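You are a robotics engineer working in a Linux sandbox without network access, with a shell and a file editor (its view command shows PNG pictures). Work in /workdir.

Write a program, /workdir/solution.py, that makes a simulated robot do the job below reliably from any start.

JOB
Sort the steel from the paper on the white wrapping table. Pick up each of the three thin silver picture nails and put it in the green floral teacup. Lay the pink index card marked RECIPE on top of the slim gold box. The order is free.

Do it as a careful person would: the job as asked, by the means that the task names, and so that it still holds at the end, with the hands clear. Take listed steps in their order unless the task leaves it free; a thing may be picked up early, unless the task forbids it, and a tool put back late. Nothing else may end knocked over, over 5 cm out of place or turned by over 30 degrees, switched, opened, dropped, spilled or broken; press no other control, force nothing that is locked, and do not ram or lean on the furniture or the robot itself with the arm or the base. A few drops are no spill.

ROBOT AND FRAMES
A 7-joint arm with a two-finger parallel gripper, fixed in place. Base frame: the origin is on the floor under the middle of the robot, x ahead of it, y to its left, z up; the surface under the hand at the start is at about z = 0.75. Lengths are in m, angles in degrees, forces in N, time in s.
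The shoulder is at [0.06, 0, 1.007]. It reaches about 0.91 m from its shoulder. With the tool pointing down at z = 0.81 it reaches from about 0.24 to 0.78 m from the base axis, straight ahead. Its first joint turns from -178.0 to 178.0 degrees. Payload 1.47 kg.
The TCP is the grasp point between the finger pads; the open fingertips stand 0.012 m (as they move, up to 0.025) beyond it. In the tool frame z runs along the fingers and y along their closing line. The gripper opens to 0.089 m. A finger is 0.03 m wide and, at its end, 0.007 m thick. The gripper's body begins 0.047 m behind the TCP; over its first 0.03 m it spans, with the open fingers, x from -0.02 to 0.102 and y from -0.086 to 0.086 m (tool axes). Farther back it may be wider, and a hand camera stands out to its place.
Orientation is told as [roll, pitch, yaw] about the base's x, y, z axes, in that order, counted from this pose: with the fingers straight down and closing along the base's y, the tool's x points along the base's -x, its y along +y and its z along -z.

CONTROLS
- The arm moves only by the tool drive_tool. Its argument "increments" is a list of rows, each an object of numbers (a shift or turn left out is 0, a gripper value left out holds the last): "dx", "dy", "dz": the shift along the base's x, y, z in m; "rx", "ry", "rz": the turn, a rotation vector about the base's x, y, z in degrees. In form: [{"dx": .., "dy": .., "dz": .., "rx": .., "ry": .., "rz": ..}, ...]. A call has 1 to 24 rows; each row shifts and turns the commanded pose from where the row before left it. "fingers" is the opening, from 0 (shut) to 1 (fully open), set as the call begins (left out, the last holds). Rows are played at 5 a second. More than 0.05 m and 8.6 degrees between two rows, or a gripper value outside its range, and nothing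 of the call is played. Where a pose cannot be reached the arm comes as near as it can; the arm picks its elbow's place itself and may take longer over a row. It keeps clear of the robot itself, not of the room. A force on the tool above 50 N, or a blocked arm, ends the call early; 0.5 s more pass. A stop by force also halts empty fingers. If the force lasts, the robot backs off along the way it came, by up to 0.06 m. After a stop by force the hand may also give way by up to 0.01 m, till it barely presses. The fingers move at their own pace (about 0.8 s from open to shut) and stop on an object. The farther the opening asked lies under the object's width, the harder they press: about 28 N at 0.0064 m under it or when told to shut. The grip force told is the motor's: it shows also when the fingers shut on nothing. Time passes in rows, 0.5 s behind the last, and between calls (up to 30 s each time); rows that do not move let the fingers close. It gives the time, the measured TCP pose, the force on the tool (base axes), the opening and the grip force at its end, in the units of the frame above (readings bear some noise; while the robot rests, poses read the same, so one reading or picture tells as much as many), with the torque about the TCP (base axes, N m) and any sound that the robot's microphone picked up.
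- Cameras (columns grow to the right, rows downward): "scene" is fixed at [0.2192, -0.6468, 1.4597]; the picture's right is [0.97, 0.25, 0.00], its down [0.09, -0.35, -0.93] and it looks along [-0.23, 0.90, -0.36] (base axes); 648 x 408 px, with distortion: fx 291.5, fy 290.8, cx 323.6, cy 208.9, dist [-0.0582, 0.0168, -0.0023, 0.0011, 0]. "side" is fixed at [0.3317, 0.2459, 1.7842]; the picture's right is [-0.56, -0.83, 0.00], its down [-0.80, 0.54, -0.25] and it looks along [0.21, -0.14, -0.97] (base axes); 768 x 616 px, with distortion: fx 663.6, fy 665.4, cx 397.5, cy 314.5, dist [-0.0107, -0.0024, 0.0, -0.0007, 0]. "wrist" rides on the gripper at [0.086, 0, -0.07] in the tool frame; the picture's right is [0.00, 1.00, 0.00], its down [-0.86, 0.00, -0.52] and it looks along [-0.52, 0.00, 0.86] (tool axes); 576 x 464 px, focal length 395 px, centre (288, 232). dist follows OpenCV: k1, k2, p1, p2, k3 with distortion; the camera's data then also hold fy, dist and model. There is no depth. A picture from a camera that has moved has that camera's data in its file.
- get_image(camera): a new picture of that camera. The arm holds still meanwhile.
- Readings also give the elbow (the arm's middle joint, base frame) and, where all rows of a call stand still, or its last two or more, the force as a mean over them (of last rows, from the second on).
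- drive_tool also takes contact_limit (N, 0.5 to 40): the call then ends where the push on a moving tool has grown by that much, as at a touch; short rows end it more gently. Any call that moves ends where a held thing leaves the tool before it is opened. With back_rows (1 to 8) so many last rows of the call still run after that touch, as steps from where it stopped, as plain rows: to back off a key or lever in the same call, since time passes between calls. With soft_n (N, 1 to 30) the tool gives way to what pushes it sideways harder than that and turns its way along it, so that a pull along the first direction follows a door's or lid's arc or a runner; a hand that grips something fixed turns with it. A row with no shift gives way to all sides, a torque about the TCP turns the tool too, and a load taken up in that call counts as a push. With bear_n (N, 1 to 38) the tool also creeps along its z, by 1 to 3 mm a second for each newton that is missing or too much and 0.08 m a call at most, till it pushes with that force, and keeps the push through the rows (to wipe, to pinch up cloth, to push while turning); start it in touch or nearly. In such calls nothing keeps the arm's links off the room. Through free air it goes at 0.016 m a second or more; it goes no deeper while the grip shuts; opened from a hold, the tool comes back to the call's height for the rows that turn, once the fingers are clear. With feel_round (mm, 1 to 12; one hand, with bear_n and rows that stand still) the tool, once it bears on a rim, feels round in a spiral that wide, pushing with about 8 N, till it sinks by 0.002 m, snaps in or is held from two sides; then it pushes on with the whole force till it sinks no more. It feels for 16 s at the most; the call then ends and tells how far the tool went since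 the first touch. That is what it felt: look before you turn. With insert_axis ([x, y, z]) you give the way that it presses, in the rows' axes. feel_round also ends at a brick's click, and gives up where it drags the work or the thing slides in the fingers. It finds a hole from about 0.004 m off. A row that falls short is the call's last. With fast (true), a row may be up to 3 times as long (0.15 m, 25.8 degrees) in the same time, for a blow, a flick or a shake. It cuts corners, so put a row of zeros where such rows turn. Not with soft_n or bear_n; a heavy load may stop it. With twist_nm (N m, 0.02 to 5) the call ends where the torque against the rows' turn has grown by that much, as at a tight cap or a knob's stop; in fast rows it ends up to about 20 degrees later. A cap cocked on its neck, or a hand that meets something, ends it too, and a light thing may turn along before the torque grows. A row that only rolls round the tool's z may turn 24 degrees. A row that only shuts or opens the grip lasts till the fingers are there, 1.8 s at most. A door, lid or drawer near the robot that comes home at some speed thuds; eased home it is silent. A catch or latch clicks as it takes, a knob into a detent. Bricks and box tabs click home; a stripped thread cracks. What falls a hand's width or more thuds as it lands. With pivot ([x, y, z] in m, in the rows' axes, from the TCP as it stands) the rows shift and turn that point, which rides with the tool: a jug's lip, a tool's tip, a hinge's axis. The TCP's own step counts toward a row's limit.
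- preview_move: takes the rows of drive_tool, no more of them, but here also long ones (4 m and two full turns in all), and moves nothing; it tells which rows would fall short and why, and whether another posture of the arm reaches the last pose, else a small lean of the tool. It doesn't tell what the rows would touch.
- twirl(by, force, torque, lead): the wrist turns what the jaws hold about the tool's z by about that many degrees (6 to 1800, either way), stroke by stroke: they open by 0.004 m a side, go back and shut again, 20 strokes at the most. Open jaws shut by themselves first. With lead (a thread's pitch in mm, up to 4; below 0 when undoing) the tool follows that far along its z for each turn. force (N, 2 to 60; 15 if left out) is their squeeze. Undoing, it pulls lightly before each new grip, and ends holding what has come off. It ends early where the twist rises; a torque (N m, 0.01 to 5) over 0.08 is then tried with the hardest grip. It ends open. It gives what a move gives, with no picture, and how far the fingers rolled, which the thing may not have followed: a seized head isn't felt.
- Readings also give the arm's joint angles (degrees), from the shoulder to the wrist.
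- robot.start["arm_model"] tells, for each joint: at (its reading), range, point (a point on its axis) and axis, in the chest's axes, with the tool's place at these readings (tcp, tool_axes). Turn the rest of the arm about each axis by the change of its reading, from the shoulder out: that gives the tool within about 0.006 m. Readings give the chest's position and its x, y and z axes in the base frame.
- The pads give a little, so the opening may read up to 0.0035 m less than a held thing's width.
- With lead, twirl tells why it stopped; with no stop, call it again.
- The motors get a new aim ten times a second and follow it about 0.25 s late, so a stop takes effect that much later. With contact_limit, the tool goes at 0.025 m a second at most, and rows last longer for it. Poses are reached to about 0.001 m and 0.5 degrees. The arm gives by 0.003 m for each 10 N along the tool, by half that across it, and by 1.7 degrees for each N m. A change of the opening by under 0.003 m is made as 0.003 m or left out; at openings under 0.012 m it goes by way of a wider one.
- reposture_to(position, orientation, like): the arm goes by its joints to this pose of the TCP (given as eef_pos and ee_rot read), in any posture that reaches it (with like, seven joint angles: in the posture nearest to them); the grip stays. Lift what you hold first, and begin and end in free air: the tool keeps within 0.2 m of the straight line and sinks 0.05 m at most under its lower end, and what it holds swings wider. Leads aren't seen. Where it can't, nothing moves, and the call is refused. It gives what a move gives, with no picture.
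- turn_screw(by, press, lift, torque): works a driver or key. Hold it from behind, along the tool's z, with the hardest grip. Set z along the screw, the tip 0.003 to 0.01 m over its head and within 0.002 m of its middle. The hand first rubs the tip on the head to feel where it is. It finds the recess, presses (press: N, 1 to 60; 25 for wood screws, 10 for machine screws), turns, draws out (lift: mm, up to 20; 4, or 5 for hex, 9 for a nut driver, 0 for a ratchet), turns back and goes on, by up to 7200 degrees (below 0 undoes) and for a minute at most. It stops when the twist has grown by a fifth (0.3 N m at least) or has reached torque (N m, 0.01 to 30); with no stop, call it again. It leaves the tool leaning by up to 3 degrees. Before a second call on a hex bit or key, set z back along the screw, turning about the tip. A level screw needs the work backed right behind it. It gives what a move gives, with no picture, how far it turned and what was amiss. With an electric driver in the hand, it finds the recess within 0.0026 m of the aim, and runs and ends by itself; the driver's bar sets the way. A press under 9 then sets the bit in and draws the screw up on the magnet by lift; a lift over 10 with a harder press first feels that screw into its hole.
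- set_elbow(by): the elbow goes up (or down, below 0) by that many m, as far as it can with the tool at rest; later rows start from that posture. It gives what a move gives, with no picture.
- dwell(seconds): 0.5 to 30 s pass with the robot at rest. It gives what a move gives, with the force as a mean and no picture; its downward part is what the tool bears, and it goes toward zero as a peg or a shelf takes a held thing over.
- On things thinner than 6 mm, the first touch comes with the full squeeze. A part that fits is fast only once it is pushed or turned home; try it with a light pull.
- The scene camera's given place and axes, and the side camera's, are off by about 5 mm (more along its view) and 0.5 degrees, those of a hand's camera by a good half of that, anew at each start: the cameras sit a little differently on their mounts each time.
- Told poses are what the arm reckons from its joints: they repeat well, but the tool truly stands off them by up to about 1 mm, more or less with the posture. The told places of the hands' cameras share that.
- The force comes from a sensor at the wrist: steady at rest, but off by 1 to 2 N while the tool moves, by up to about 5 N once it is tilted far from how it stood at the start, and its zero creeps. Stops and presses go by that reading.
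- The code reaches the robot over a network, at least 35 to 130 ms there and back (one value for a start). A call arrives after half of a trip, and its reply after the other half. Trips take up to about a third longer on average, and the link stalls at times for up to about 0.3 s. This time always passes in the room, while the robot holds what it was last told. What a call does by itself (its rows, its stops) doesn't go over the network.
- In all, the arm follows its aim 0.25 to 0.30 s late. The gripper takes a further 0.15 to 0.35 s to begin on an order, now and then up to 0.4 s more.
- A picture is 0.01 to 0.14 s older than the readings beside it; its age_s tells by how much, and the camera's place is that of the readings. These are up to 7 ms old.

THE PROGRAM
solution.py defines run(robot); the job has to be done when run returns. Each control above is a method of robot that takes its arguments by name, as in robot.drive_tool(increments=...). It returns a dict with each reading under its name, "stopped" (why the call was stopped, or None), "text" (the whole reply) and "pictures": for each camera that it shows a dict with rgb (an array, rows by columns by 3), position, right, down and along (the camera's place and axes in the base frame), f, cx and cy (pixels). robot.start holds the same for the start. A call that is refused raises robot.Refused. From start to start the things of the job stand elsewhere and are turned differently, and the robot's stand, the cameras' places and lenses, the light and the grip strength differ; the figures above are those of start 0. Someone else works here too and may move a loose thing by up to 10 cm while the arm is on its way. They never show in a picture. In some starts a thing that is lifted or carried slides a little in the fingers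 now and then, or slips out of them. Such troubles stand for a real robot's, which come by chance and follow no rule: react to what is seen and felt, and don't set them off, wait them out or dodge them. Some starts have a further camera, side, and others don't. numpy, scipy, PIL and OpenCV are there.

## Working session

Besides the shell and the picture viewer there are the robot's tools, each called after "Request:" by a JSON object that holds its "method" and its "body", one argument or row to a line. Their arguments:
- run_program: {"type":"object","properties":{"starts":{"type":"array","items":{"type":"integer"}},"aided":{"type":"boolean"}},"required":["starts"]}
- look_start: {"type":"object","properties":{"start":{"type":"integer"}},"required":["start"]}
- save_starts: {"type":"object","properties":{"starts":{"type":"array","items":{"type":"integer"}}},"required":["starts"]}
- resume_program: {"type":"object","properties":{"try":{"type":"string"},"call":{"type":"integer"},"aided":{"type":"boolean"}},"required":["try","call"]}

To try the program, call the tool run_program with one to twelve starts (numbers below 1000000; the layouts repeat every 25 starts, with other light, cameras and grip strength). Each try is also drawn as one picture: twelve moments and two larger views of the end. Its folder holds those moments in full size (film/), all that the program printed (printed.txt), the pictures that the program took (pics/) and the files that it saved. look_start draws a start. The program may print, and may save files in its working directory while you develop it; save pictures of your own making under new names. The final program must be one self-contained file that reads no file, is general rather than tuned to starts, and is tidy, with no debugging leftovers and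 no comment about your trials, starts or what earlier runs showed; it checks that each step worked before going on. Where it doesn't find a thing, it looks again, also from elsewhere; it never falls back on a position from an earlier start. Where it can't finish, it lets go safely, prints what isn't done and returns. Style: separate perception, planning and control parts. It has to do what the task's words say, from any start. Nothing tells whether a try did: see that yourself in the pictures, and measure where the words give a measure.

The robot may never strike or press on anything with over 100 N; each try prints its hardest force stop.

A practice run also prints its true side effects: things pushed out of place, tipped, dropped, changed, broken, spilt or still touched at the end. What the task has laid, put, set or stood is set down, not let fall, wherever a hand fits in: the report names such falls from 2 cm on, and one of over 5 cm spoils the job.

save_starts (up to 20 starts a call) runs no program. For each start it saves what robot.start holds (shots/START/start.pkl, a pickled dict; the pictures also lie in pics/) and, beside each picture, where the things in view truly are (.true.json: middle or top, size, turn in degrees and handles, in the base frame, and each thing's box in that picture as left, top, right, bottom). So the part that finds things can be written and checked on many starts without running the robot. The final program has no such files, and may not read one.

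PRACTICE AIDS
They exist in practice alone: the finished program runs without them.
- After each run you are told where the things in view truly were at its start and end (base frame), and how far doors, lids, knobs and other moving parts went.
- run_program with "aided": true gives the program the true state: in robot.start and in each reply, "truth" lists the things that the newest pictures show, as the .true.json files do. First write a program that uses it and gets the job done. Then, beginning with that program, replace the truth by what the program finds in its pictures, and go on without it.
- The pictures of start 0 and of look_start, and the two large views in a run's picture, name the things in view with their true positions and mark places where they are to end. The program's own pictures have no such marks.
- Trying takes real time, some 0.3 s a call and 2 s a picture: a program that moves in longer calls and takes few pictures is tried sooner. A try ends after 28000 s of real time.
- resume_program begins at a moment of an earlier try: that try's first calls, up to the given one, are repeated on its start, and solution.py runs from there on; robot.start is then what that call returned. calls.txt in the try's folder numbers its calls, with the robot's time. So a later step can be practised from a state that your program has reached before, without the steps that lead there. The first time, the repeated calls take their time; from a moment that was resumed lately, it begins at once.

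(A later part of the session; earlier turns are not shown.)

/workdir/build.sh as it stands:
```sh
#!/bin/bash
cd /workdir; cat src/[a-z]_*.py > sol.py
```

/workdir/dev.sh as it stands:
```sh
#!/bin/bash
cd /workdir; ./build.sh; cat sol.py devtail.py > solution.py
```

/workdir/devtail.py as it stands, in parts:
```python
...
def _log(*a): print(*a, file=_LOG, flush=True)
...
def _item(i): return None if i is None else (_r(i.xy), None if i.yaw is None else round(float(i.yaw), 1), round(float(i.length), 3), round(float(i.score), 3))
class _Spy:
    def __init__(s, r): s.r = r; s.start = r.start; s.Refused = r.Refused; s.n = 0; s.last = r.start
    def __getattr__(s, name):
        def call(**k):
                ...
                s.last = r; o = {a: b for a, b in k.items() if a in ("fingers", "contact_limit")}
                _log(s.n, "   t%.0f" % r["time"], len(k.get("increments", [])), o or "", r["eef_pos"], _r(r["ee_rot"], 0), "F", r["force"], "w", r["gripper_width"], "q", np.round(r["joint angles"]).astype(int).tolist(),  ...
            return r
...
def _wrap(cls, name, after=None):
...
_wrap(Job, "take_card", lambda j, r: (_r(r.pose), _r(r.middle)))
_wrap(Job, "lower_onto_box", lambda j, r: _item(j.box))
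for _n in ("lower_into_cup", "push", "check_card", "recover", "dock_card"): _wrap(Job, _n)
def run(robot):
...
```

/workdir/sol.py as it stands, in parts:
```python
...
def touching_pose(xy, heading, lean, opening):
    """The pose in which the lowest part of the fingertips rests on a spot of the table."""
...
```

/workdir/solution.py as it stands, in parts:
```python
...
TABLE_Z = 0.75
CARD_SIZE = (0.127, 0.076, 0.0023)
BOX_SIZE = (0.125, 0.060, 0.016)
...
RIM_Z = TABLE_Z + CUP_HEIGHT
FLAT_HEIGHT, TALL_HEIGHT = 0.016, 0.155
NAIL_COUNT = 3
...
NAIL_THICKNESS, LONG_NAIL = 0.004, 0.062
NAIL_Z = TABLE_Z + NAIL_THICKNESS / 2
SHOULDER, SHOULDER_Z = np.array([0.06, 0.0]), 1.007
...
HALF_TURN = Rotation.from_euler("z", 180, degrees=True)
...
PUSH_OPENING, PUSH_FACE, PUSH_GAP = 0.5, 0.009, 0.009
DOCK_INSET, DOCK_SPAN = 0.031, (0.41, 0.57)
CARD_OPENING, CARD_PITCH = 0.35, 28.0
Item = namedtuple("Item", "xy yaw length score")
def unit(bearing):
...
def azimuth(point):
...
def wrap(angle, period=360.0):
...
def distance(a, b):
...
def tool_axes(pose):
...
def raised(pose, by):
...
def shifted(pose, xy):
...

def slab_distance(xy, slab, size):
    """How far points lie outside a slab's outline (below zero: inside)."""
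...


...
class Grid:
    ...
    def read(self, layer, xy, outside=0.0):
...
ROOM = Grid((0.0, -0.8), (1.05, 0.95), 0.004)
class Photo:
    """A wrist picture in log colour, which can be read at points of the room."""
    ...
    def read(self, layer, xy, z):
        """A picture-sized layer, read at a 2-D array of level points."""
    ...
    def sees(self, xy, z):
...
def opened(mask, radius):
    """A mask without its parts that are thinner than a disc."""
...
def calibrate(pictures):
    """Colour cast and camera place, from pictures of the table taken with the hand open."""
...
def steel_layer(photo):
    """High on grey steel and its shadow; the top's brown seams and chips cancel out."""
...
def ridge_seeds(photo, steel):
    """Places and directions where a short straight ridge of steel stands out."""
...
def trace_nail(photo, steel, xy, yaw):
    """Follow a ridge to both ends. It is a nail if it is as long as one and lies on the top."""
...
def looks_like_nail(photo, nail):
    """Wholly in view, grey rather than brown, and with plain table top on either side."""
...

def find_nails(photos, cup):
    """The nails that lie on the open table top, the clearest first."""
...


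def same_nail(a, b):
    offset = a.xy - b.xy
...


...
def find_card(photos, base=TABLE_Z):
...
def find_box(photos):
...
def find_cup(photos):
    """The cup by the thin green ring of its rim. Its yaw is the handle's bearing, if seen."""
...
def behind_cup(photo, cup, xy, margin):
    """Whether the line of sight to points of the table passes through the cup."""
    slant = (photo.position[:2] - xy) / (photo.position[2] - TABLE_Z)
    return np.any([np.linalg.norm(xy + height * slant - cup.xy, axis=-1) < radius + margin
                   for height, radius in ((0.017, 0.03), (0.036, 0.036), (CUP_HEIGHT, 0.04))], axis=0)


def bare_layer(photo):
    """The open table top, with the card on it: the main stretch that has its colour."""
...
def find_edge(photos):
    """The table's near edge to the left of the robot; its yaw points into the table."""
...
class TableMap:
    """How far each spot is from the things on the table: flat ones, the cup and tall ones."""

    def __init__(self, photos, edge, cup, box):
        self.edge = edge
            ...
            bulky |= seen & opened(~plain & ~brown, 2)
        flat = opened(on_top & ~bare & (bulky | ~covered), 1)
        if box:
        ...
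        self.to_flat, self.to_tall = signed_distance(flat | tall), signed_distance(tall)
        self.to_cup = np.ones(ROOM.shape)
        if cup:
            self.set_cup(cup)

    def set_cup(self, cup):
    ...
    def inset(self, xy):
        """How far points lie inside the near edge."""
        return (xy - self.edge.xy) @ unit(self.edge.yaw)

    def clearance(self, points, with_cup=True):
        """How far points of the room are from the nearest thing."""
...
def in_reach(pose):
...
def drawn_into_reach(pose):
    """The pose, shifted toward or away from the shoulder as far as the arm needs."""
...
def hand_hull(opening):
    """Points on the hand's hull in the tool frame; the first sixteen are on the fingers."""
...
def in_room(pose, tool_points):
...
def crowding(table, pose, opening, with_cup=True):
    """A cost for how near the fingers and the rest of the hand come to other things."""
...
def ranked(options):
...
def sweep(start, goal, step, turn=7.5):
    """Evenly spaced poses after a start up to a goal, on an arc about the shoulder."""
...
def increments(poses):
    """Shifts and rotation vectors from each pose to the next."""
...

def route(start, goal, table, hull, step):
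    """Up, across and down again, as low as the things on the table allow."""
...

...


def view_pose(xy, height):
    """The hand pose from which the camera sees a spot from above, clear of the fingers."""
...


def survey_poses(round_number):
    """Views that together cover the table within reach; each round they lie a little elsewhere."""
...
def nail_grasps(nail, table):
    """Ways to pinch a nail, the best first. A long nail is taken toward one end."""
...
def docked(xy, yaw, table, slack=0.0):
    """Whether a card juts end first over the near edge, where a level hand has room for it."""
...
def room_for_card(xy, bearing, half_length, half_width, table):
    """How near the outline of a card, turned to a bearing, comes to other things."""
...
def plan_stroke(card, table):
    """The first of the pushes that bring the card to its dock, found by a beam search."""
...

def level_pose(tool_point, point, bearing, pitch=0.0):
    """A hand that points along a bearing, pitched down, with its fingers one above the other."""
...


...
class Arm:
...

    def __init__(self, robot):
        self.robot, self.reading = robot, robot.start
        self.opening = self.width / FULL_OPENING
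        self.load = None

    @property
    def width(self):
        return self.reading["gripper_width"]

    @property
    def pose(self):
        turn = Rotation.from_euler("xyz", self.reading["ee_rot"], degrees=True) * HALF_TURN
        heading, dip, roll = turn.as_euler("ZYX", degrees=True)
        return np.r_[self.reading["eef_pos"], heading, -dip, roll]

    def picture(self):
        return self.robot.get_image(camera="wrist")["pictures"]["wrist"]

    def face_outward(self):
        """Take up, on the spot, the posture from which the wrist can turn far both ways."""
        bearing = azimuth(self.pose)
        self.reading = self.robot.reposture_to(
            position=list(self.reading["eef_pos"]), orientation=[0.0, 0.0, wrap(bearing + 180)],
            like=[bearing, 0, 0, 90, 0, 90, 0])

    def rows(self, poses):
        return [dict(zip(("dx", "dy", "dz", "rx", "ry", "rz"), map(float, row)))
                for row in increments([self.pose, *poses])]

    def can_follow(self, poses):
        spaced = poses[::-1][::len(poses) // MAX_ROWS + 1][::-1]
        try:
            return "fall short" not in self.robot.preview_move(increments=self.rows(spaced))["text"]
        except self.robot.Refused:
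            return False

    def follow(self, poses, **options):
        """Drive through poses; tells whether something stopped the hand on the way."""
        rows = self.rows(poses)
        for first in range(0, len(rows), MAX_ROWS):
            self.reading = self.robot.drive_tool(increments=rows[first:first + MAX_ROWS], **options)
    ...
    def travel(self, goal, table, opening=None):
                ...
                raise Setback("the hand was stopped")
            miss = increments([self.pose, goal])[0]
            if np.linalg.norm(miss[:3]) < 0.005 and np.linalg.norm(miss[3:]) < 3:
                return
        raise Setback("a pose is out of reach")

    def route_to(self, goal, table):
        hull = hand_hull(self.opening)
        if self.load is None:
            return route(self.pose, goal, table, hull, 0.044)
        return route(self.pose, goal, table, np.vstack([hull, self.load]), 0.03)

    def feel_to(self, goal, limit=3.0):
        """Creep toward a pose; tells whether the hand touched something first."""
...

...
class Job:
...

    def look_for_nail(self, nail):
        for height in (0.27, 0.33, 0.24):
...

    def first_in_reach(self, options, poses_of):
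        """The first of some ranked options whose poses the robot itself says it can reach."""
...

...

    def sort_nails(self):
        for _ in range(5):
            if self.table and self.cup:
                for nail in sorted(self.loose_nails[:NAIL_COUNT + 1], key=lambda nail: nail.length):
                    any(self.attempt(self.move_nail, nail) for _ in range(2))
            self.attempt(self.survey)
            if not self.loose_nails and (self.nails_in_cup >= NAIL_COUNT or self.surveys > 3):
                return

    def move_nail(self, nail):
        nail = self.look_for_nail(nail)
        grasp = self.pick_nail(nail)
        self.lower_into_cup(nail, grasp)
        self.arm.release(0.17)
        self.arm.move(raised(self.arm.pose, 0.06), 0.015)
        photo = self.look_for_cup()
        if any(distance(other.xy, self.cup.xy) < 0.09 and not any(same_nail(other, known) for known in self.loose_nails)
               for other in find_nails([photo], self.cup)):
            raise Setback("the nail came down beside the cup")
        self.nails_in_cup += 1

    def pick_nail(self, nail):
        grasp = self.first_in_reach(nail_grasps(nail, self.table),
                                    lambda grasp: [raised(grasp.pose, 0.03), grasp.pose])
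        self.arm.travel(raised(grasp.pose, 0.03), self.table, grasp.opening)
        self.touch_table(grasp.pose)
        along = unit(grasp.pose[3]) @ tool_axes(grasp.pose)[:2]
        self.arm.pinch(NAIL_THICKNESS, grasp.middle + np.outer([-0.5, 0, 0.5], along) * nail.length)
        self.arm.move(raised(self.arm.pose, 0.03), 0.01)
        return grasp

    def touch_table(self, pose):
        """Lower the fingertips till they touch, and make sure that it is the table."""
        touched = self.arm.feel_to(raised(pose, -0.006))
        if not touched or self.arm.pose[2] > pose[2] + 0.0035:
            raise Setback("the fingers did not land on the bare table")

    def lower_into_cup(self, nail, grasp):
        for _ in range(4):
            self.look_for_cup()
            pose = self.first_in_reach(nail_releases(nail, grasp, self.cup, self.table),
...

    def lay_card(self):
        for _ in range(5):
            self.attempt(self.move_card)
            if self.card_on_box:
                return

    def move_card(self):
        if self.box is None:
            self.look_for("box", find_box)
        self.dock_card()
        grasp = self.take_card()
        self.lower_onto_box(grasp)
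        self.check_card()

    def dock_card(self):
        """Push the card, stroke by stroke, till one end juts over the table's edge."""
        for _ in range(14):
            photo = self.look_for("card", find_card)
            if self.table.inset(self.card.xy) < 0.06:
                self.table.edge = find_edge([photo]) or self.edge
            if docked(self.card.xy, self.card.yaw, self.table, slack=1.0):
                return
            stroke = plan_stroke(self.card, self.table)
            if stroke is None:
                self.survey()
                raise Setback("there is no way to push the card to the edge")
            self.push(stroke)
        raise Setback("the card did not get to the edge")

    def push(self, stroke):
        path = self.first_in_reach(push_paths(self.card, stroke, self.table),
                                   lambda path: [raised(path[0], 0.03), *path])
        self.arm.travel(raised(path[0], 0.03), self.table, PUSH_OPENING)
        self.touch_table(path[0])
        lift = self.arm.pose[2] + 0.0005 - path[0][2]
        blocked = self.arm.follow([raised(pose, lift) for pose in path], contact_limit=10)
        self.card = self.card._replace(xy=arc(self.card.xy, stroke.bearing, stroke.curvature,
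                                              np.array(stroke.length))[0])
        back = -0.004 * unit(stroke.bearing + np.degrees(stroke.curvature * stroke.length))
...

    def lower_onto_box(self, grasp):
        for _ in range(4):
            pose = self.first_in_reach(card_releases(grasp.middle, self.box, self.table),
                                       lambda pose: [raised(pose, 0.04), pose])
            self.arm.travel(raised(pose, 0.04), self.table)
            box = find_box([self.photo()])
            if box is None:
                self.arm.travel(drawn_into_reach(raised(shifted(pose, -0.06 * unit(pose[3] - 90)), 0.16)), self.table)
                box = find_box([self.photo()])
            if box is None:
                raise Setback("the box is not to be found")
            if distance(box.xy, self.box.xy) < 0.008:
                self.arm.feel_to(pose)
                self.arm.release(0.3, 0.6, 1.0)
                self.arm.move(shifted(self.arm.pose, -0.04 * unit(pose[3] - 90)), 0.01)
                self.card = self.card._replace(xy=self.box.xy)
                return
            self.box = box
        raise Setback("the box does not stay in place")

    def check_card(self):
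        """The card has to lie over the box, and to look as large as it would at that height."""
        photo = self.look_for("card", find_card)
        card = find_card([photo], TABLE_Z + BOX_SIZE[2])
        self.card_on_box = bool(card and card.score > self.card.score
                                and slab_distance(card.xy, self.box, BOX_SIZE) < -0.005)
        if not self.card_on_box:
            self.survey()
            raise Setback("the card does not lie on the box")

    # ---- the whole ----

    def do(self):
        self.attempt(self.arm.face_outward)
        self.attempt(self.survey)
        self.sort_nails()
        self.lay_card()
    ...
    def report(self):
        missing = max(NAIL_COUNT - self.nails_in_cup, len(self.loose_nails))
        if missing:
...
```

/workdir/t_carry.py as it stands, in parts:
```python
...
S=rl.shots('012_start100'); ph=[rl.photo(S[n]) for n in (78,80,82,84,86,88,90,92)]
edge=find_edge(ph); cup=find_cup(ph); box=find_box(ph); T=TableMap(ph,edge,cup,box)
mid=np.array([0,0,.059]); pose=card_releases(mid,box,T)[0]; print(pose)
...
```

View /workdir/view/a.png

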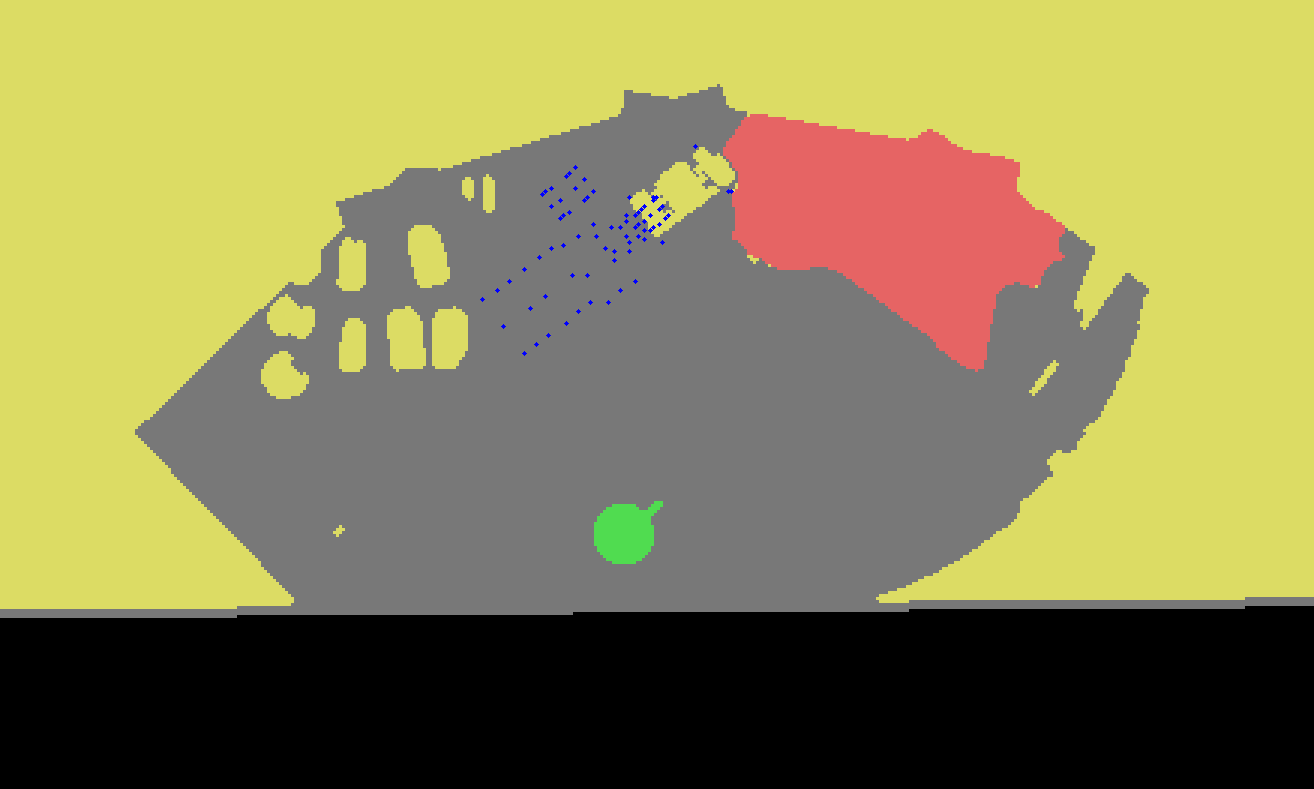

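```bash
cd /workdir && cat > ed.py <<'E'
def sub(f,a,b,n=1):
    s=open(f).read(); assert s.count(a)>=1,(f,a); assert n!=1 or s.count(a)==1,(f,a,s.count(a)); open(f,'w').write(s.replace(a,b))
def between(f,a,b,new):
    s=open(f).read(); i=s.index(a); j=s.index(b,i+len(a)) if b else len(s); open(f,'w').write(s[:i]+new+s[j:])
A,B,C,D,T,F,G,H=[f'src/{x}.py' for x in 'a_common b_photo c_nails d_things e_table f_plan g_control h_job'.split()]
E
python - <<'E'
from ed import *
sub(A,'DOCK_INSET,','DRAG_OPENING, DRAG_LENGTH = 0.25, 0.075\nDOCK_INSET,')
sub(A,'FLAT_HEIGHT, TALL_HEIGHT = 0.016, 0.155','FLAT_HEIGHT, TALL_HEIGHT, CRUISING_HEIGHT = 0.016, 0.155, 0.08')
sub(A,'''def slab_distance(''','''def inset(xy, edge):
    """How far points lie inside an edge of the table."""
    return (xy - edge.xy) @ unit(edge.yaw)


def slab_distance(''')
between(C,'def find_nails','def same_nail','''def find_nails(photos, cup, edge):
    """The nails that lie on the open table top, the clearest first."""
    sightings = []
    for photo in photos:
        steel, bare = steel_layer(photo), bare_layer(photo)
        for xy, yaw in ridge_seeds(photo, steel):
            if photo.read(bare, xy[None, None], NAIL_Z).item() < 0.5 or inset(xy, edge) < 0.012:
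                continue
            nail = trace_nail(photo, steel, xy, yaw)
            if (nail and nail.score > 0.026 and looks_like_nail(photo, nail)
                    and not behind_cup(photo, cup, nail.xy, 0.003)):
                sightings.append(nail)
    nails = []
    for nail in sorted(sightings, key=lambda n: -n.score * min(n.length, 0.042)):
        if not any(same_nail(nail, other) for other in nails):
            nails.append(nail)
    return nails


''')
sub(D,'''passes through the cup."""
''','''passes through the cup."""
    if cup is None:
        return np.zeros(xy.shape[:-1], bool)
''')
between(T,'    def __init__(self, photos, edge, cup, box):','        flat = opened','''    def __init__(self, photos, edge, cup, box, card):
        self.edge = edge
        points = ROOM.points()
        on_top = self.inset(points) > 0.012
        bare, covered, bulky = (np.zeros(ROOM.shape, bool) for _ in range(3))
        for photo in photos:
            seen = photo.sees(points, TABLE_Z) & on_top
            hidden = seen & behind_cup(photo, cup, points, 0.012)
            plain, brown = (photo.read(layer(photo), points, TABLE_Z) > 0.5
                            for layer in (bare_layer, floor_layer))
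            covered |= hidden
            bare |= seen & ~hidden & plain
            bulky |= seen & ~hidden & opened(~plain & ~brown, 2)
''')
sub(T,'''        self.to_cup = np.ones(ROOM.shape)
''','''        self.to_card = slab_distance(points, card, CARD_SIZE) if card else np.ones(ROOM.shape)
        self.to_cup = np.ones(ROOM.shape)
''')
sub(T,'''        """How far points lie inside the near edge."""
        return (xy - self.edge.xy) @ unit(self.edge.yaw)''','''        return inset(xy, self.edge)''')
sub(T,'flat ones, the cup and tall ones.','flat and tall ones, cup and card.')
between(F,'def route(','def view_pose','''def headroom(pose, table, hull, margin):
    """By how much a pose has to be raised to keep a margin from the things on the table."""
    lifts = np.arange(0.0, 0.2, 0.01)
    points = in_room(pose, hull) + lifts[:, None, None] * [0, 0, 1]
    return lifts[np.argmax(table.clearance(points).min(axis=1) > margin)] if table else 0.0


def route(start, goal, table, hull, step, detour=0.0):
    """Up, across and down again, as low as the things on the table allow."""
    across = np.array([start, *sweep(start, goal, step)])
    bulge = detour * np.sin(np.linspace(0, np.pi, len(across)))
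    across[:, :2] += bulge[:, None] * unit(np.linspace(azimuth(start), azimuth(goal), len(across)))
    across[:, 2] += [max(0.0, TABLE_Z + CRUISING_HEIGHT - in_room(pose, hull)[:, 2].min()) for pose in across]
    if table:
        margins = np.min([table.clearance(in_room(end, hull)).min() - 0.003
                          + 0.3 * np.linalg.norm(across[:, :2] - end[:2], axis=1) for end in (start, goal)], axis=0)
        across[:, 2] += ndimage.maximum_filter1d(
            [headroom(pose, table, hull, min(margin, 0.02)) for pose, margin in zip(across, margins)], 3)
    corners = [start, *map(drawn_into_reach, across), goal]
    return [pose for a, b in zip(corners, corners[1:]) if np.abs(increments([a, b])).max() > 1e-4
            for pose in sweep(a, b, step * 1.1, 8.2)]


def carrying_route(start, goal, table, hull, load):
    """The route that keeps a load over the clear table top for most of the way."""
    margin = 0.02 + np.linalg.norm(np.ptp(load, axis=0)) / 2
    options = []
    for detour in np.array([0, -0.12, 0.12, -0.25, 0.25]) * distance(start, goal):
        path = route(start, goal, table, np.vstack([hull, load]), 0.03, detour)
        xy = np.array([in_room(pose, load).mean(axis=0)[:2] for pose in [start, *path]])
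        gaps = [table.inset(xy), *(ROOM.read(layer, xy) for layer in (table.to_cup, table.to_card, table.to_flat))]
        exposure = [3, 3, 2, 1] @ np.clip(margin - np.array(gaps), 0, margin)
        options.append((exposure.sum() + 0.3 * abs(detour), path))
    return ranked(options)[0]


''')
sub(F,'''def level_pose(''','''def drag_paths(card, table):
    """Ways to drag a card by its face out of a place that is too tight or too far; the best first."""
    options = []
    for bearing in range(0, 360, 15):
        track = card.xy + np.linspace(0, DRAG_LENGTH, 22)[:, None] * unit(bearing)
        room = np.minimum(room_for_card(track, card.yaw, *np.array(CARD_SIZE[:2]) / 2, table),
                          table.inset(track) - 0.06)
        remote = max(abs(distance(track[-1], SHOULDER) - 0.47) - 0.1, 0)
        for lean in (0, 15, 30, 45):
            path = [touching_pose(xy - 0.01 * unit(bearing), azimuth(card.xy), lean, DRAG_OPENING) for xy in track]
            if in_reach(raised(path[0], 0.045)) and in_reach(path[-1]):
                crowded = max(crowding(table, pose, DRAG_OPENING) for pose in path[::7])
                options.append((crowded + 12 * remote - 30 * np.minimum(room, 0.03).mean(), path))
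                break
    return ranked(options)


def level_pose(''')
between(G,'    def face_outward','    def rows','''    def square_up(self, pose):
        """Take up a pose on the spot, with the elbow and the wrist in one upright plane."""
        joints = self.reading["joint angles"]
        turn = Rotation.from_matrix(tool_axes(pose) * [-1, 1, -1])
        self.reading = self.robot.reposture_to(
            position=pose[:3].tolist(), orientation=turn.as_euler("xyz", degrees=True).tolist(),
            like=[azimuth(pose), joints[1], 0, joints[3], 0, joints[5], 0])

    def face_outward(self):
        """Turn the camera away from the robot; from there the wrist can turn far both ways."""
        self.square_up(np.r_[self.pose[:3], azimuth(self.pose), 0, 0])

    def tidy_posture(self):
        if abs(self.reading["joint angles"][2]) > 25:
            with contextlib.suppress(self.robot.Refused):
                self.square_up(self.pose)

''')
between(G,'    def route_to','    def feel_to','''    def route_to(self, goal, table):
        hull = hand_hull(self.opening)
        if self.load is None:
            return route(self.pose, goal, table, hull, 0.044)
        return carrying_route(self.pose, goal, table, hull, self.load)

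''')
between(H,'    def __init__','    def first_in_reach','''    def __init__(self, robot):
        self.arm = Arm(robot)
        self.failures = (Setback, robot.Refused)
        self.calibration = self.table = self.edge = self.cup = self.box = self.card = None
        self.loose_nails, self.failed_grasps = [], []
        self.surveys, self.nails_in_cup, self.card_on_box = 0, 0, False

    # ---- looking ----

    def photo(self):
        return Photo(self.arm.picture(), self.arm.width, self.calibration)

    def go_to_view(self, pose):
        pose = drawn_into_reach(raised(pose, headroom(pose, self.table, hand_hull(1.0), 0.03)))
        self.arm.travel(pose, self.table, 1.0 if self.arm.load is None else None)
        self.arm.tidy_posture()

    def look_at(self, xy, height=0.27):
        """A picture of a spot from above. If the cup shows in it, its place is renewed."""
        self.go_to_view(view_pose(xy, height))
        photo = self.photo()
        cup = find_cup([photo])
        if cup and cup.score > 0.035:
            self.table.set_cup(cup)
        return photo

    def survey(self):
        """Look over the whole table and renew all that is known of it."""
        self.surveys += 1
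        shots = []
        for pose in survey_poses(self.surveys - 1):
            self.go_to_view(pose)
            shots.append((self.arm.picture(), self.arm.width))
        self.calibration = self.calibration or calibrate([picture for picture, _ in shots])
        photos = [Photo(*shot, self.calibration) for shot in shots]
        self.edge = find_edge(photos) or self.edge
        if self.edge is None:
            raise Setback("the table's edge is not to be found")
        self.cup, self.box, self.card = find_cup(photos), find_box(photos) or self.box, find_card(photos)
        self.loose_nails = find_nails(photos, self.cup, self.edge)
        self.table = TableMap(photos, self.edge, self.cup, self.box, self.card)

    def look_for(self, name, find):
        """Find a thing anew from right above: where it was, else around there, else anywhere."""
        for _ in range(4):
            if getattr(self, name) is None:
                self.survey()
                continue
            spot = getattr(self, name).xy
            for height in (0.27, 0.38, 0.27):
                photo = self.look_at(spot, height)
                thing = find([photo])
                if thing and distance(thing.xy, spot) < 0.04:
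                    setattr(self, name, thing)
                    return photo
                spot = thing.xy if thing else spot
            setattr(self, name, None)
        raise Setback(f"the {name} is not to be found")

    def look_for_cup(self):
        photo = self.look_for("cup", find_cup)
        self.table.set_cup(self.cup)
        return photo

    def look_for_nail(self, nail):
        for height in (0.27, 0.33, 0.24):
            near = [other for other in find_nails([self.look_at(nail.xy, height)], self.cup, self.edge)
                    if distance(other.xy, nail.xy) < 0.13 and abs(other.length - nail.length) < 0.02]
            if near:
                found = min(near, key=lambda other: distance(other.xy, nail.xy))
                if distance(found.xy, nail.xy) < 0.04:
                    return found
                nail = found
        raise Setback("a nail is no longer where it was")

''')
sub(H,'''        if cup and cup.score > 0.035:
            self.table.set_cup(cup)''','''        if cup and cup.score > 0.035:
            self.cup = cup
            self.table.set_cup(cup)''')
between(H,'    def sort_nails','    def touch_table','''    def sort_nails(self):
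        """Move the nails, the short ones first, till a look over the table shows no more of them."""
        idle_rounds = 0
        for _ in range(8):
            before = self.nails_in_cup
            for nail in sorted(self.loose_nails[:NAIL_COUNT + 1], key=lambda nail: nail.length):
                if not self.attempt(self.move_nail, nail):
                    self.attempt(self.move_nail, nail)
            self.attempt(self.survey)
            idle_rounds = idle_rounds + 1 if self.nails_in_cup == before else 0
            if idle_rounds > 2 or (self.nails_in_cup >= NAIL_COUNT and (idle_rounds or not self.loose_nails)):
                return

    def move_nail(self, nail):
        if self.cup is None:
            self.look_for_cup()
        nail = self.look_for_nail(nail)
        grasp = self.pick_nail(nail)
        self.lower_into_cup(nail, grasp)
        self.arm.release(0.17)
        self.arm.move(raised(self.arm.pose, 0.06), 0.015)
        for other in find_nails([self.look_for_cup()], self.cup, self.edge):
            if distance(other.xy, self.cup.xy) < 0.09 and not any(same_nail(other, n) for n in self.loose_nails):
                raise Setback("the nail came down beside the cup")
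        self.nails_in_cup += 1

    def pick_nail(self, nail):
        untried = [grasp for grasp in nail_grasps(nail, self.table)
                   if not any(alike(grasp.pose, pose) for pose in self.failed_grasps)]
        grasp = self.first_in_reach(untried, lambda grasp: [raised(grasp.pose, 0.03), grasp.pose])
        self.arm.travel(raised(grasp.pose, 0.03), self.table, grasp.opening)
        along = unit(grasp.pose[3]) @ tool_axes(grasp.pose)[:2]
        try:
            self.touch_table(grasp.pose)
            self.arm.pinch(NAIL_THICKNESS, grasp.middle + np.outer([-0.5, 0, 0.5], along) * nail.length)
        except Setback:
            self.failed_grasps.append(grasp.pose)
            raise
        self.arm.move(raised(self.arm.pose, 0.03), 0.01)
        return grasp

''')
sub(F,'''def headroom(''','''def alike(pose, other):
    """Whether two poses are the same but for the robot's own play."""
    step = increments([pose, other])[0]
    return np.linalg.norm(step[:3]) < 0.005 and np.linalg.norm(step[3:]) < 4


def headroom(''')
sub(G,'''            miss = increments([self.pose, goal])[0]
            if np.linalg.norm(miss[:3]) < 0.005 and np.linalg.norm(miss[3:]) < 3:
''','''            if alike(self.pose, goal):
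''')
between(H,'    def lay_card','    def push(','''    def lay_card(self):
        for _ in range(6):
            if self.attempt(self.move_card):
                return

    def move_card(self):
        if self.box is None:
            self.look_for("box", find_box)
        if not self.check_card():
            self.dock_card()
            self.lower_onto_box(self.take_card())
            if not self.check_card():
                self.survey()
                raise Setback("the card does not lie on the box")

    def dock_card(self):
        """Push the card, stroke by stroke, till one end juts over the table's edge."""
        pushable = True
        for _ in range(16):
            if docked(self.card.xy, self.card.yaw, self.table, slack=1.0):
                return
            stroke = plan_stroke(self.card, self.table) if pushable else None
            if stroke is None:
                self.drag()
            pushable = stroke is None or self.attempt(self.push, stroke)
            self.look_for_card()
        raise Setback("the card did not get to the edge")

    def drag(self):
        path = self.first_in_reach(drag_paths(self.card, self.table), lambda path: [raised(path[0], 0.045), *path])
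        self.arm.travel(raised(path[0], 0.045), self.table, DRAG_OPENING)
        if not self.arm.feel_to(raised(path[0], -0.004)):
            raise Setback("the fingers found no card to drag")
        lift = self.arm.pose[2] - 0.0012 - path[0][2]
        self.arm.follow([raised(pose, lift) for pose in path], contact_limit=12)
        self.card = self.card._replace(xy=self.card.xy + 0.7 * (path[-1] - path[0])[:2])

''')
sub(H,'''    def look_for_nail(''','''    def look_for_card(self):
        photo = self.look_for("card", find_card)
        if self.table.inset(self.card.xy) < 0.06:
            self.table.edge = find_edge([photo]) or self.edge
        return photo

    def look_for_nail(''')
between(H,'    def lower_onto_box','    # ---- the whole','''    def lower_onto_box(self, grasp):
        for _ in range(5):
            pose = self.first_in_reach(card_releases(grasp.middle, self.box, self.table),
                                       lambda pose: [raised(pose, 0.04), pose])
            back = -unit(pose[3] - 90)
            self.arm.travel(raised(pose, 0.04), self.table)
            if not self.box_in_place():
                continue
            self.arm.feel_to(pose)
            if self.arm.pose[2] < pose[2] + 0.015 and self.box_in_place(0.015):
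                self.arm.release(0.3, 0.6, 1.0)
                self.arm.move(shifted(self.arm.pose, 0.04 * back), 0.01)
                self.card = self.card._replace(xy=self.box.xy)
                return
        raise Setback("the card could not be lowered onto the box")

    def box_in_place(self, tolerance=0.008):
        """Look past the held card at the box; if it is not where it was, find it anew."""
        box = find_box([self.photo()])
        if box and distance(box.xy, self.box.xy) < tolerance and abs(wrap(box.yaw - self.box.yaw, 180)) < 15:
            return True
        pose = shifted(self.arm.pose, -0.06 * unit(self.arm.pose[3] - 90))
        self.arm.travel(drawn_into_reach(raised(pose, 0.1)), self.table)
        self.box = find_box([self.photo()]) or box
        if self.box is None:
            raise Setback("the box is not to be found")
        return False

    def check_card(self):
        """The card has to lie over the box, and to look as large as it would at that height."""
        card = find_card([self.look_for_card()], TABLE_Z + BOX_SIZE[2])
        self.card_on_box = bool(card and card.score > self.card.score
                                and slab_distance(card.xy, self.box, BOX_SIZE) < -0.005)
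        return self.card_on_box

''')
sub(H,'missing = max(NAIL_COUNT - self.nails_in_cup, len(self.loose_nails))','missing = max(NAIL_COUNT - self.nails_in_cup, 0)')
sub('devtail.py','"push", "check_card"','"push", "drag", "check_card"')
sub('devtail.py','_wrap(Job, "lower_onto_box"','_wrap(Job, "box_in_place", lambda j, r: (r, _item(j.box)))\n_wrap(Job, "lower_onto_box"')
sub('devtail.py','''_log(s.n, "   t%.0f" % r["time"], len(k.get("increments", [])),''','''_log(s.n, "   t%.0f" % r["time"], len(k.get("increments", [])) or name,''')
E
./build.sh; sed -i 's/TableMap(ph,edge,cup,box)/TableMap(ph,edge,cup,box,None)/' t_carry.py; cat >> t_carry.py <<'E'
import time
st=np.array([0.198,0.422,0.791,84.7,0,-90]); t=time.time()
path=carrying_route(st,raised(pose,.04),T,hand_hull(0),load); print(time.time()-t,len(path)); np.set_printoptions(precision=3,suppress=True,linewidth=200)
for p in path[::3]: print(p,in_room(p,load).mean(0))
t=time.time(); P=drag_paths(Item(np.array([.758,.201]),-67,.127,1),T); print(time.time()-t,P[0][0],P[0][-1])
for a in ([.4,.1,1,30,20,0],[.4,.1,1,100,0,-62]):
    e=Rotation.from_matrix(tool_axes(np.array(a))*[-1,1,-1]).as_euler('xyz',degrees=True); print(e,(Rotation.from_euler("xyz", e, degrees=True) * HALF_TURN).as_euler('ZYX',degrees=True))
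E
python t_carry.py
cat > exp_8.py <<'E'
def run(robot):
    job = Job(_Spy(robot)); job.attempt(job.survey); job.lay_card(); job.recover(); job.report(); _pk.dump(tuple(job.calibration), open("cal.pkl", "wb"))
E
./dev.sh; cat exp_8.py >> solution.py
```

```text
[  0.76127925   0.08719531   0.82551027  37.33839147   0.
 -62.        ]
0 0.003015389731787846 [-0.038    0.00115  0.1225 ] [ 0.79699615 -0.02227709  0.76901539]
0.04 0.0036000001709908247 [-0.038    0.00115  0.1225 ] [ 0.79699615 -0.02227709  0.80901539]
0.08 0.0036000001709908247 [-0.038    0.00115  0.1225 ] [ 0.79699615 -0.02227709  0.84901539]
0.12 0.0036000001709908247 [-0.038    0.00115  0.1225 ] [ 0.79699615 -0.02227709  0.88901539]
0.10176229476928711 33
[  0.198   0.422   0.821  84.7     0.    -90.   ] [0.257 0.417 0.821]
[  0.215   0.417   0.879  83.009   0.    -89.   ] [0.274 0.409 0.878]
[  0.266   0.397   0.876  77.934   0.    -86.   ] [0.323 0.385 0.872]
[  0.316   0.375   0.873  72.86    0.    -83.   ] [0.372 0.358 0.866]
[  0.368   0.351   0.87   67.785   0.    -80.   ] [0.422 0.329 0.86 ]
[  0.424   0.325   0.867  62.711   0.    -77.   ] [0.475 0.299 0.854]
[  0.485   0.296   0.865  57.636   0.    -74.   ] [0.532 0.265 0.849]
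[  0.551   0.26    0.871  52.562   0.    -71.   ] [0.595 0.226 0.852]
[  0.622   0.215   0.877  47.487   0.    -68.   ] [0.662 0.178 0.855]
[  0.693   0.158   0.883  42.413   0.    -65.   ] [0.729 0.119 0.858]
[  0.75    0.1     0.888  38.184   0.    -62.5  ] [0.783 0.059 0.86 ]
0.06457996368408203 [ 0.775  0.206  0.778 16.065 15.     0.   ] [ 0.703  0.186  0.778 16.065 15.     0.   ]
[   0.   20. -150.] [ 30. -20.   0.]
[ 62.   0. -80.] [100.   0. -62.]
```

```bash
cd /workdir && grep -n -E " 21[3-9]\.| 220\." runs/012_start100/calls.txt | cut -c1-160; head -3 runs/012_start100/calls.txt | cut -c1-200
```

```text
135:135 213.5 s drive_tool
136:136 215.4 s drive_tool
137:137 219.2 s drive_tool
138:138 219.2 s get_image
139:139 220.6 s drive_tool
140:140 220.7 s get_image
1 3.5 s reposture_to
2 6.0 s drive_tool
3 6.1 s get_image
```

Request:
{"method": "resume_program", "body": {
  "try": "012_start100",
  "call": 137
}}

```text
start 100: the program ran to its end; ended at 378 s after 90 calls; force stops 0; side effects: none; picture: runs/014_start100/film.png
truly, at the start (base frame, m): picture nail middle [0.532, 0.297, 0.752], turned -114.0 degrees; floral teacup middle [0.345, 0.11, 0.778], turned -52.0 degrees; picture nail middle [0.687, 0.055, 0.752], turned 42.0 degrees; picture nail middle [0.446, 0.286, 0.752], turned -47.0 degrees; index card middle [0.319, 0.294, 0.751], turned -75.0 degrees; slim gold box middle [0.795, 0.043, 0.758], turned -54.0 degrees; wooden gift tag middle [0.6, 0.35, 0.752], turned -90.0 degrees; wooden gift tag middle [0.6, 0.41, 0.752], turned -84.0 degrees; leather key fob middle [0.59, 0.48, 0.752], turned -95.0 degrees; badge blank middle [0.55, 0.57, 0.753], turned -180.0 degrees; wooden gift tag middle [0.71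, 0.38, 0.752], turned -78.0 degrees; badge blank middle [0.625, 0.56, 0.753], turned -150.0 degrees; leather key fob middle [0.7, 0.48, 0.752], turned -95.0 degrees
truly, at the end (base frame, m): picture nail middle [0.337, 0.119, 0.765], turned -161.0 degrees; floral teacup middle [0.345, 0.11, 0.778], turned -52.0 degrees; picture nail middle [0.337, 0.12, 0.759], turned 18.0 degrees; picture nail middle [0.338, 0.111, 0.781], turned -89.0 degrees; index card middle [0.812, 0.045, 0.767], turned -65.0 degrees; slim gold box middle [0.795, 0.043, 0.758], turned -54.0 degrees; ballpoint pen middle [0.752, -0.089, 0.833], turned -52.0 degrees; invoice middle [0.759, -0.121, 0.75], its own corners [[0.815, -0.012, 0.75], [0.676, -0.032, 0.75], [0.704, -0.23, 0.75], [0.842, -0.21, 0.75]], 100% lying open; pack of paper napkins middle [0.763, -0.255, 0.889], turned -115.0 degrees; sleeve of brass eyelets middle [0.79, 0.295, 0.756], turned 180.0 degrees; ballpoint pen middle [1.01, -0.02, 0.756], turned -20.0 degrees; sleeve of brass eyelets middle [0.79, 0.325, 0.756], turned 180.0 degrees; large gift box lid middle [0.796, -0.318, 0.812], turned -127.0 degrees; small gift box lid middle [0.771, -0.341, 0.872], turned -112.0 degrees; medium gift box lid middle [0.763, -0.338, 0.849], turned -114.0 degrees; small gift box middle [0.771, -0.341, 0.866], turned -112.0 degrees
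truly, parts that move: eyelet press ram slides from 0 (shut) to 42 (open) mm: -0 at the start, -0 to -0 on the way, -0 at the end; eyelet press lever turns from 0 (shut) to 62 (open) degrees: -0 at the start, -0 to -0 on the way, -0 at the end
Not done: 3 of the nails are not known to be in the cup.
```

```bash
cd /workdir && cat > lg.sh <<'E'
#!/bin/bash
# lg.sh RUN [from-pattern]: short log
f=$(ls -d /workdir/runs/$1*|head -1)/log.txt
if [ "$2" = steps ]; then grep -E "^[<>]|REFUSED|preview" $f | cut -c1-${3:-170}; else grep -v "pic$" $f | sed -E 's/stopped in row ([0-9]+): the force on the tool changed.*/touch \1/; s/-0\.0,/0,/g; s/\.0,/,/g; s/\.0\]/]/g' | cut -c1-${2:-190}; fi
E
chmod +x lg.sh; ./lg.sh 014 | sed -n 10,120p
```

```text
16    t237 7  [0.4021, 0.4711, 1.0258] [0, 31, -126] F [0.7, 0.3, 0.1] w 0.0883 q [44, 0, 10, 119, -1, 30, 1]  
< survey {'cup': ([0.338, 0.119], 310, 0.078, 0.05), 'box': ([0.796, 0.042], -53.3, 0.125, 0.849), 'card': ([0.757, 0.203], -67.2, 0.127, 0.96), 'edge': ([0.231, 0.446], 0, 0.36, 263.0), 'na
> check_card []
> look_for ['card']
18    t246 11  [0.7023, 0.1886, 0.9153] [0, 31, -163] F [0.9, 0.7, -0.3] w 0.0883 q [24, 24, -8, 107, 8, 18, -6]  
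< look_for (([0.338, 0.119], 310, 0.078, 0.05), ([0.758, 0.202], -67.2, 0.127, 0.972))
> dock_card []
> drag []
21    t249 4 {'fingers': 0.25} [0.776, 0.2058, 0.8241] [0, 15, -164] F [0.7, 0.2, -0.1] w 0.022 q [20, 55, -7, 64, 8, 47, -4]  
22    t252 10 {'contact_limit': 3.0} [0.7765, 0.2067, 0.7807] [0, 15, -164] F [0.6, 0.3, 0.5] w 0.022 q [20, 59, -7, 63, 7, 44, -4] touch 10
23    t257 22 {'contact_limit': 12} [0.7043, 0.1879, 0.7806] [0, 15, -164] F [1.4, 0.4, 2.5] w 0.022 q [22, 43, -6, 92, 8, 30, -5]  
> look_for ['card']
24    t258 4  [0.7037, 0.1876, 0.8549] [0, 15, -164] F [0.7, 0.5, -0.1] w 0.022 q [22, 36, -7, 91, 7, 39, -4]  
25    t260 3 {'fingers': 1.0} [0.6539, 0.1725, 0.9158] [0, 31, -164] F [0.8, 0.8, 0] w 0.0888 q [24, 16, -7, 120, 6, 14, -5]  
< look_for (([0.338, 0.119], 310, 0.078, 0.05), ([0.698, 0.186], -65.7, 0.127, 0.972))
> push [[114.326, 0.064, 7, 0.156]]
28    t264 14 {'fingers': 0.5} [0.7333, 0.108, 0.8032] [0, 0, 114] F [0.7, 0.4, 0.5] w 0.0444 q [21, 56, -21, 64, 19, 64, 66]  
29    t266 7 {'contact_limit': 3.0} [0.7325, 0.1085, 0.7736] [0, 0, 114] F [0.6, 0.3, 0.8] w 0.0448 q [21, 58, -20, 65, 20, 61, 66] touch 7
30    t275 15 {'contact_limit': 10} [0.6527, 0.2653, 0.7736] [0, 0, 177] F [0.4, 0.6, 0.2] w 0.0444 q [30, 48, -8, 79, 8, 53, 23]  
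31    t276 1  [0.6573, 0.265, 0.778] [0, 0, 177] F [0.5, 0.6, 0.3] w 0.0444 q [30, 49, -8, 77, 8, 54, 23]  
> look_for ['card']
32    t277 4  [0.6572, 0.265, 0.8557] [0, 0, 177] F [0.4, 0.7, -0.2] w 0.0444 q [30, 43, -9, 74, 7, 63, 24]  
33    t279 6 {'fingers': 1.0} [0.5247, 0.2433, 0.9157] [0, 31, -152] F [0.6, 0.8, -0.1] w 0.0888 q [34, 0, -7, 140, -1, 9, 1]  
< look_for (([0.338, 0.119], 310, 0.078, 0.05), ([0.573, 0.254], -2.8, 0.127, 0.972))
> push [[177.165, 0.064, -7, 0.144]]
36    t282 8 {'fingers': 0.5} [0.6591, 0.2498, 0.8037] [0, 0, 177] F [0.3, 0.6, 0.3] w 0.044 q [29, 46, -9, 78, 8, 57, 21]  
37    t284 7 {'contact_limit': 3.0} [0.6582, 0.2491, 0.7736] [0, 0, 177] F [0.3, 0.3, 0.6] w 0.0444 q [29, 48, -9, 79, 8, 53, 21] touch 7
38    t291 15 {'contact_limit': 10} [0.4946, 0.2577, 0.7742] [0, 0, 119] F [0.5, 0.2, 0.2] w 0.0444 q [51, 25, -20, 120, 15, 36, 81]  
39    t292 1  [0.4965, 0.254, 0.7781] [0, 0, 119] F [0.2, 0.7, 0.2] w 0.0444 q [50, 25, -20, 120, 14, 37, 81]  
> look_for ['card']
40    t293 4  [0.4964, 0.2537, 0.8561] [0, 0, 119] F [0.2, 0.4, -0.1] w 0.0444 q [52, 16, -23, 118, 8, 47, 85]  
41    t297 14 {'fingers': 1.0} [0.4124, 0.2911, 0.9158] [0, 31, -140] F [0.7, 0.7, -0.4] w 0.0883 q [65, -14, -29, 152, -27, 10, 21]  
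42    t298 reposture_to  [0.4121, 0.2915, 0.9159] [0, 31, -140] F [0.4, 0.9, 0] w 0.0883 q [38, -12, 1, 153, -1, 8, 1]  
< look_for (([0.338, 0.119], 310, 0.078, 0.05), ([0.468, 0.331], -54.2, 0.127, 0.972))
> push [[125.827, 0.064, 4.5, 0.21]]
45    t303 16 {'fingers': 0.5} [0.5191, 0.2621, 0.8042] [0, 0, 126] F [0.4, 0.6, -0.1] w 0.0448 q [19, 24, 12, 114, -7, 42, 89]  
46    t305 8 {'contact_limit': 3.0} [0.5179, 0.2619, 0.7735] [0, 0, 126] F [-0.1, 0.6, 0.6] w 0.0448 q [19, 28, 11, 115, -8, 38, 89] touch 8
47    t315 20 {'contact_limit': 10} [0.3669, 0.4234, 0.7737] [0, 0, -180] F [0.3, 0.5, 0] w 0.0448 q [31, 29, 24, 116, -18, 39, 67]  
48    t316 1  [0.3702, 0.4239, 0.7778] [0, 0, -180] F [0, 0.5, 0.2] w 0.0448 q [31, 28, 24, 115, -18, 39, 66]  
> look_for ['card']
49    t317 4  [0.3704, 0.423, 0.8558] [0, 0, -180] F [0.2, 0.4, 0.1] w 0.0448 q [28, 20, 27, 113, -12, 49, 62]  
50    t320 10 {'fingers': 1.0} [0.2618, 0.3741, 0.9158] [0, 31, -118] F [0.6, 0.3, 0.1] w 0.0888 q [51, -19, 14, 159, 16, 10, -12]  
< look_for (([0.338, 0.119], 310, 0.078, 0.05), ([0.289, 0.41], -4.9, 0.127, 0.972))
> push [[175.102, 0.064, 4.5, 0.024]]
53    t323 12 {'fingers': 0.5} [0.3741, 0.4022, 0.804] [0, 0, 175] F [0.1, 0.6, 0.6] w 0.044 q [21, 25, 33, 118, -19, 42, 70]  
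54    t325 8 {'contact_limit': 3.0} [0.3738, 0.4029, 0.7736] [0, 0, 175] F [-0.7, 0.4, 1.6] w 0.044 q [23, 28, 30, 118, -22, 38, 72] touch 8
55    t327 4 {'contact_limit': 10} [0.3442, 0.4125, 0.7736] [0, 0, -179] F [0.4, 0.4, 0.6] w 0.044 q [24, 27, 32, 121, -23, 38, 71]  
56    t328 1  [0.3474, 0.4126, 0.7782] [0, 0, -179] F [0, 0.4, 0.8] w 0.044 q [24, 27, 32, 120, -23, 38, 70]  
> look_for ['card']
57    t330 4  [0.3481, 0.4119, 0.8555] [0, 0, -179] F [0.1, 0.1, 0] w 0.044 q [20, 17, 37, 118, -14, 48, 64]  
58    t332 10 {'fingers': 1.0} [0.2394, 0.3601, 0.9155] [0, 31, -116] F [0.3, 0.5, 0.2] w 0.0883 q [52, -25, 16, 163, 22, 11, -15]  
< look_for (([0.338, 0.119], 310, 0.078, 0.05), ([0.266, 0.409], 1.3, 0.127, 0.972))
> take_card []
60    t336 11 {'fingers': 0.35} [0.1487, 0.4064, 0.8623] [55, 0, -89] F [0.6, 0.6, 0.2] w 0.0308 q [55, 15, 49, 134, -67, 77, 56]  
62    t337 5  [0.1481, 0.4051, 0.8213] [90, 0, -89] F [1, 0.5, 0.3] w 0.0308 q [83, 47, 32, 120, -82, 116, 78]  
63    t339 4  [0.1481, 0.4065, 0.7509] [90, 0, -89] F [0.8, 0.4, -0.4] w 0.0308 q [86, 58, 28, 114, -84, 115, 82]  
64    t341 10 {'contact_limit': 3.0} [0.1983, 0.407, 0.7503] [90, 0, -89] F [0.8, 0.4, 0] w 0.0308 q [81, 56, 25, 117, -89, 111, 82]  
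65    t343 1 {'fingers': 0.0} [0.1985, 0.407, 0.7507] [90, 0, -89] F [0.9, 0.3, 1.6] w 0.0024 q [82, 56, 25, 117, -89, 111, 82]  
66    t344 5  [0.1983, 0.4067, 0.7904] [90, 0, -89] F [0.7, 0.5, -0.2] w 0.0024 q [80, 49, 27, 121, -87, 111, 79]  
< take_card ([0.198, 0.407, 0.751, 91.298, 0, -90], [0, 0, 0.068])
> lower_onto_box []
68    t350 24  [0.5939, 0.2313, 0.8785] [69, 0, -130] F [0.6, 0.2, 0.3] w 0.0024 q [35, 31, 11, 110, -84, 74, 48]  
69    t353 9  [0.7591, 0.0918, 0.8714] [62, 0, -143] F [0.5, 0.2, 0.1] w 0.0024 q [19, 47, 4, 81, -77, 64, 31]  
> box_in_place []
< box_in_place (True, ([0.796, 0.042], -53.3, 0.125, 0.849))
71    t355 9 {'contact_limit': 3.0} [0.7586, 0.0926, 0.8284] [62, 0, -143] F [0.5, 0.5, 0.3] w 0.0024 q [19, 52, 5, 79, -80, 64, 34]  
> box_in_place []
73    t358 6  [0.7225, 0.1393, 0.9281] [62, 0, -143] F [0.5, 0.2, 0.1] w 0.0024 q [23, 40, 7, 84, -74, 71, 28]  
< box_in_place (False, ([0.794, 0.038], -56.5, 0.125, 0.841))
76    t360 4  [0.7605, 0.0907, 0.8715] [62, 0, -147] F [0.4, 1.5, 2.8] w 0.0036 q [20, 50, 4, 76, -75, 68, 30]  
> box_in_place []
< box_in_place (True, ([0.794, 0.038], -56.5, 0.125, 0.841))
78    t362 9 {'contact_limit': 3.0} [0.7607, 0.0903, 0.8515] [63, 0, -147] F [-0.5, 1, 3.6] w 0.0064 q [19, 52, 5, 76, -77, 68, 32] touch 7
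80    t364 4  [0.7597, 0.0905, 0.87] [61, 0, -146] F [-0.2, 1.8, 3.6] w 0.0041 q [18, 49, 6, 77, -75, 68, 29]  
> box_in_place []
< box_in_place (True, ([0.794, 0.038], -56.5, 0.125, 0.841))
82    t366 8 {'contact_limit': 3.0} [0.7614, 0.0878, 0.8305] [62, 0, -147] F [-0.1, 0.6, 4.2] w 0.0097 q [19, 54, 5, 75, -77, 67, 33]  
> box_in_place []
< box_in_place (True, ([0.794, 0.038], -56.5, 0.125, 0.841))
84    t369 1 {'fingers': 0.3} [0.7616, 0.0886, 0.8314] [62, 0, -146] F [0.4, 0.4, 0.5] w 0.0267 q [19, 53, 5, 76, -77, 66, 33]  
85    t370 1 {'fingers': 0.6} [0.7615, 0.0885, 0.8313] [61, 0, -146] F [0.1, 0.3, 0.1] w 0.0528 q [19, 53, 5, 76, -76, 66, 33]  
86    t372 1 {'fingers': 1.0} [0.7615, 0.0885, 0.8314] [61, 0, -146] F [0, 0.5, 0.1] w 0.0888 q [19, 53, 5, 76, -76, 66, 33]  
87    t373 5  [0.738, 0.1226, 0.8286] [61, 0, -146] F [0.3, 0.4, 0.3] w 0.0888 q [22, 52, 6, 78, -75, 69, 35]  
< lower_onto_box ([0.794, 0.038], -56.5, 0.125, 0.841)
> check_card []
> look_for ['card']
88    t377 12  [0.738, 0.0364, 0.9555] [0, 31, -177] F [0.5, 0.6, 0.3] w 0.0888 q [-24, 26, 30, 101, -26, 27, 17]  
89    t378 reposture_to  [0.7381, 0.0369, 0.9562] [0, 31, -177] F [0, 0.9, 0.4] w 0.0888 q [6, 22, -3, 102, 2, 25, -1]  
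< look_for (([0.338, 0.119], 310, 0.078, 0.05), ([0.813, 0.044], -65.2, 0.127, 0.911))
> recover []
```

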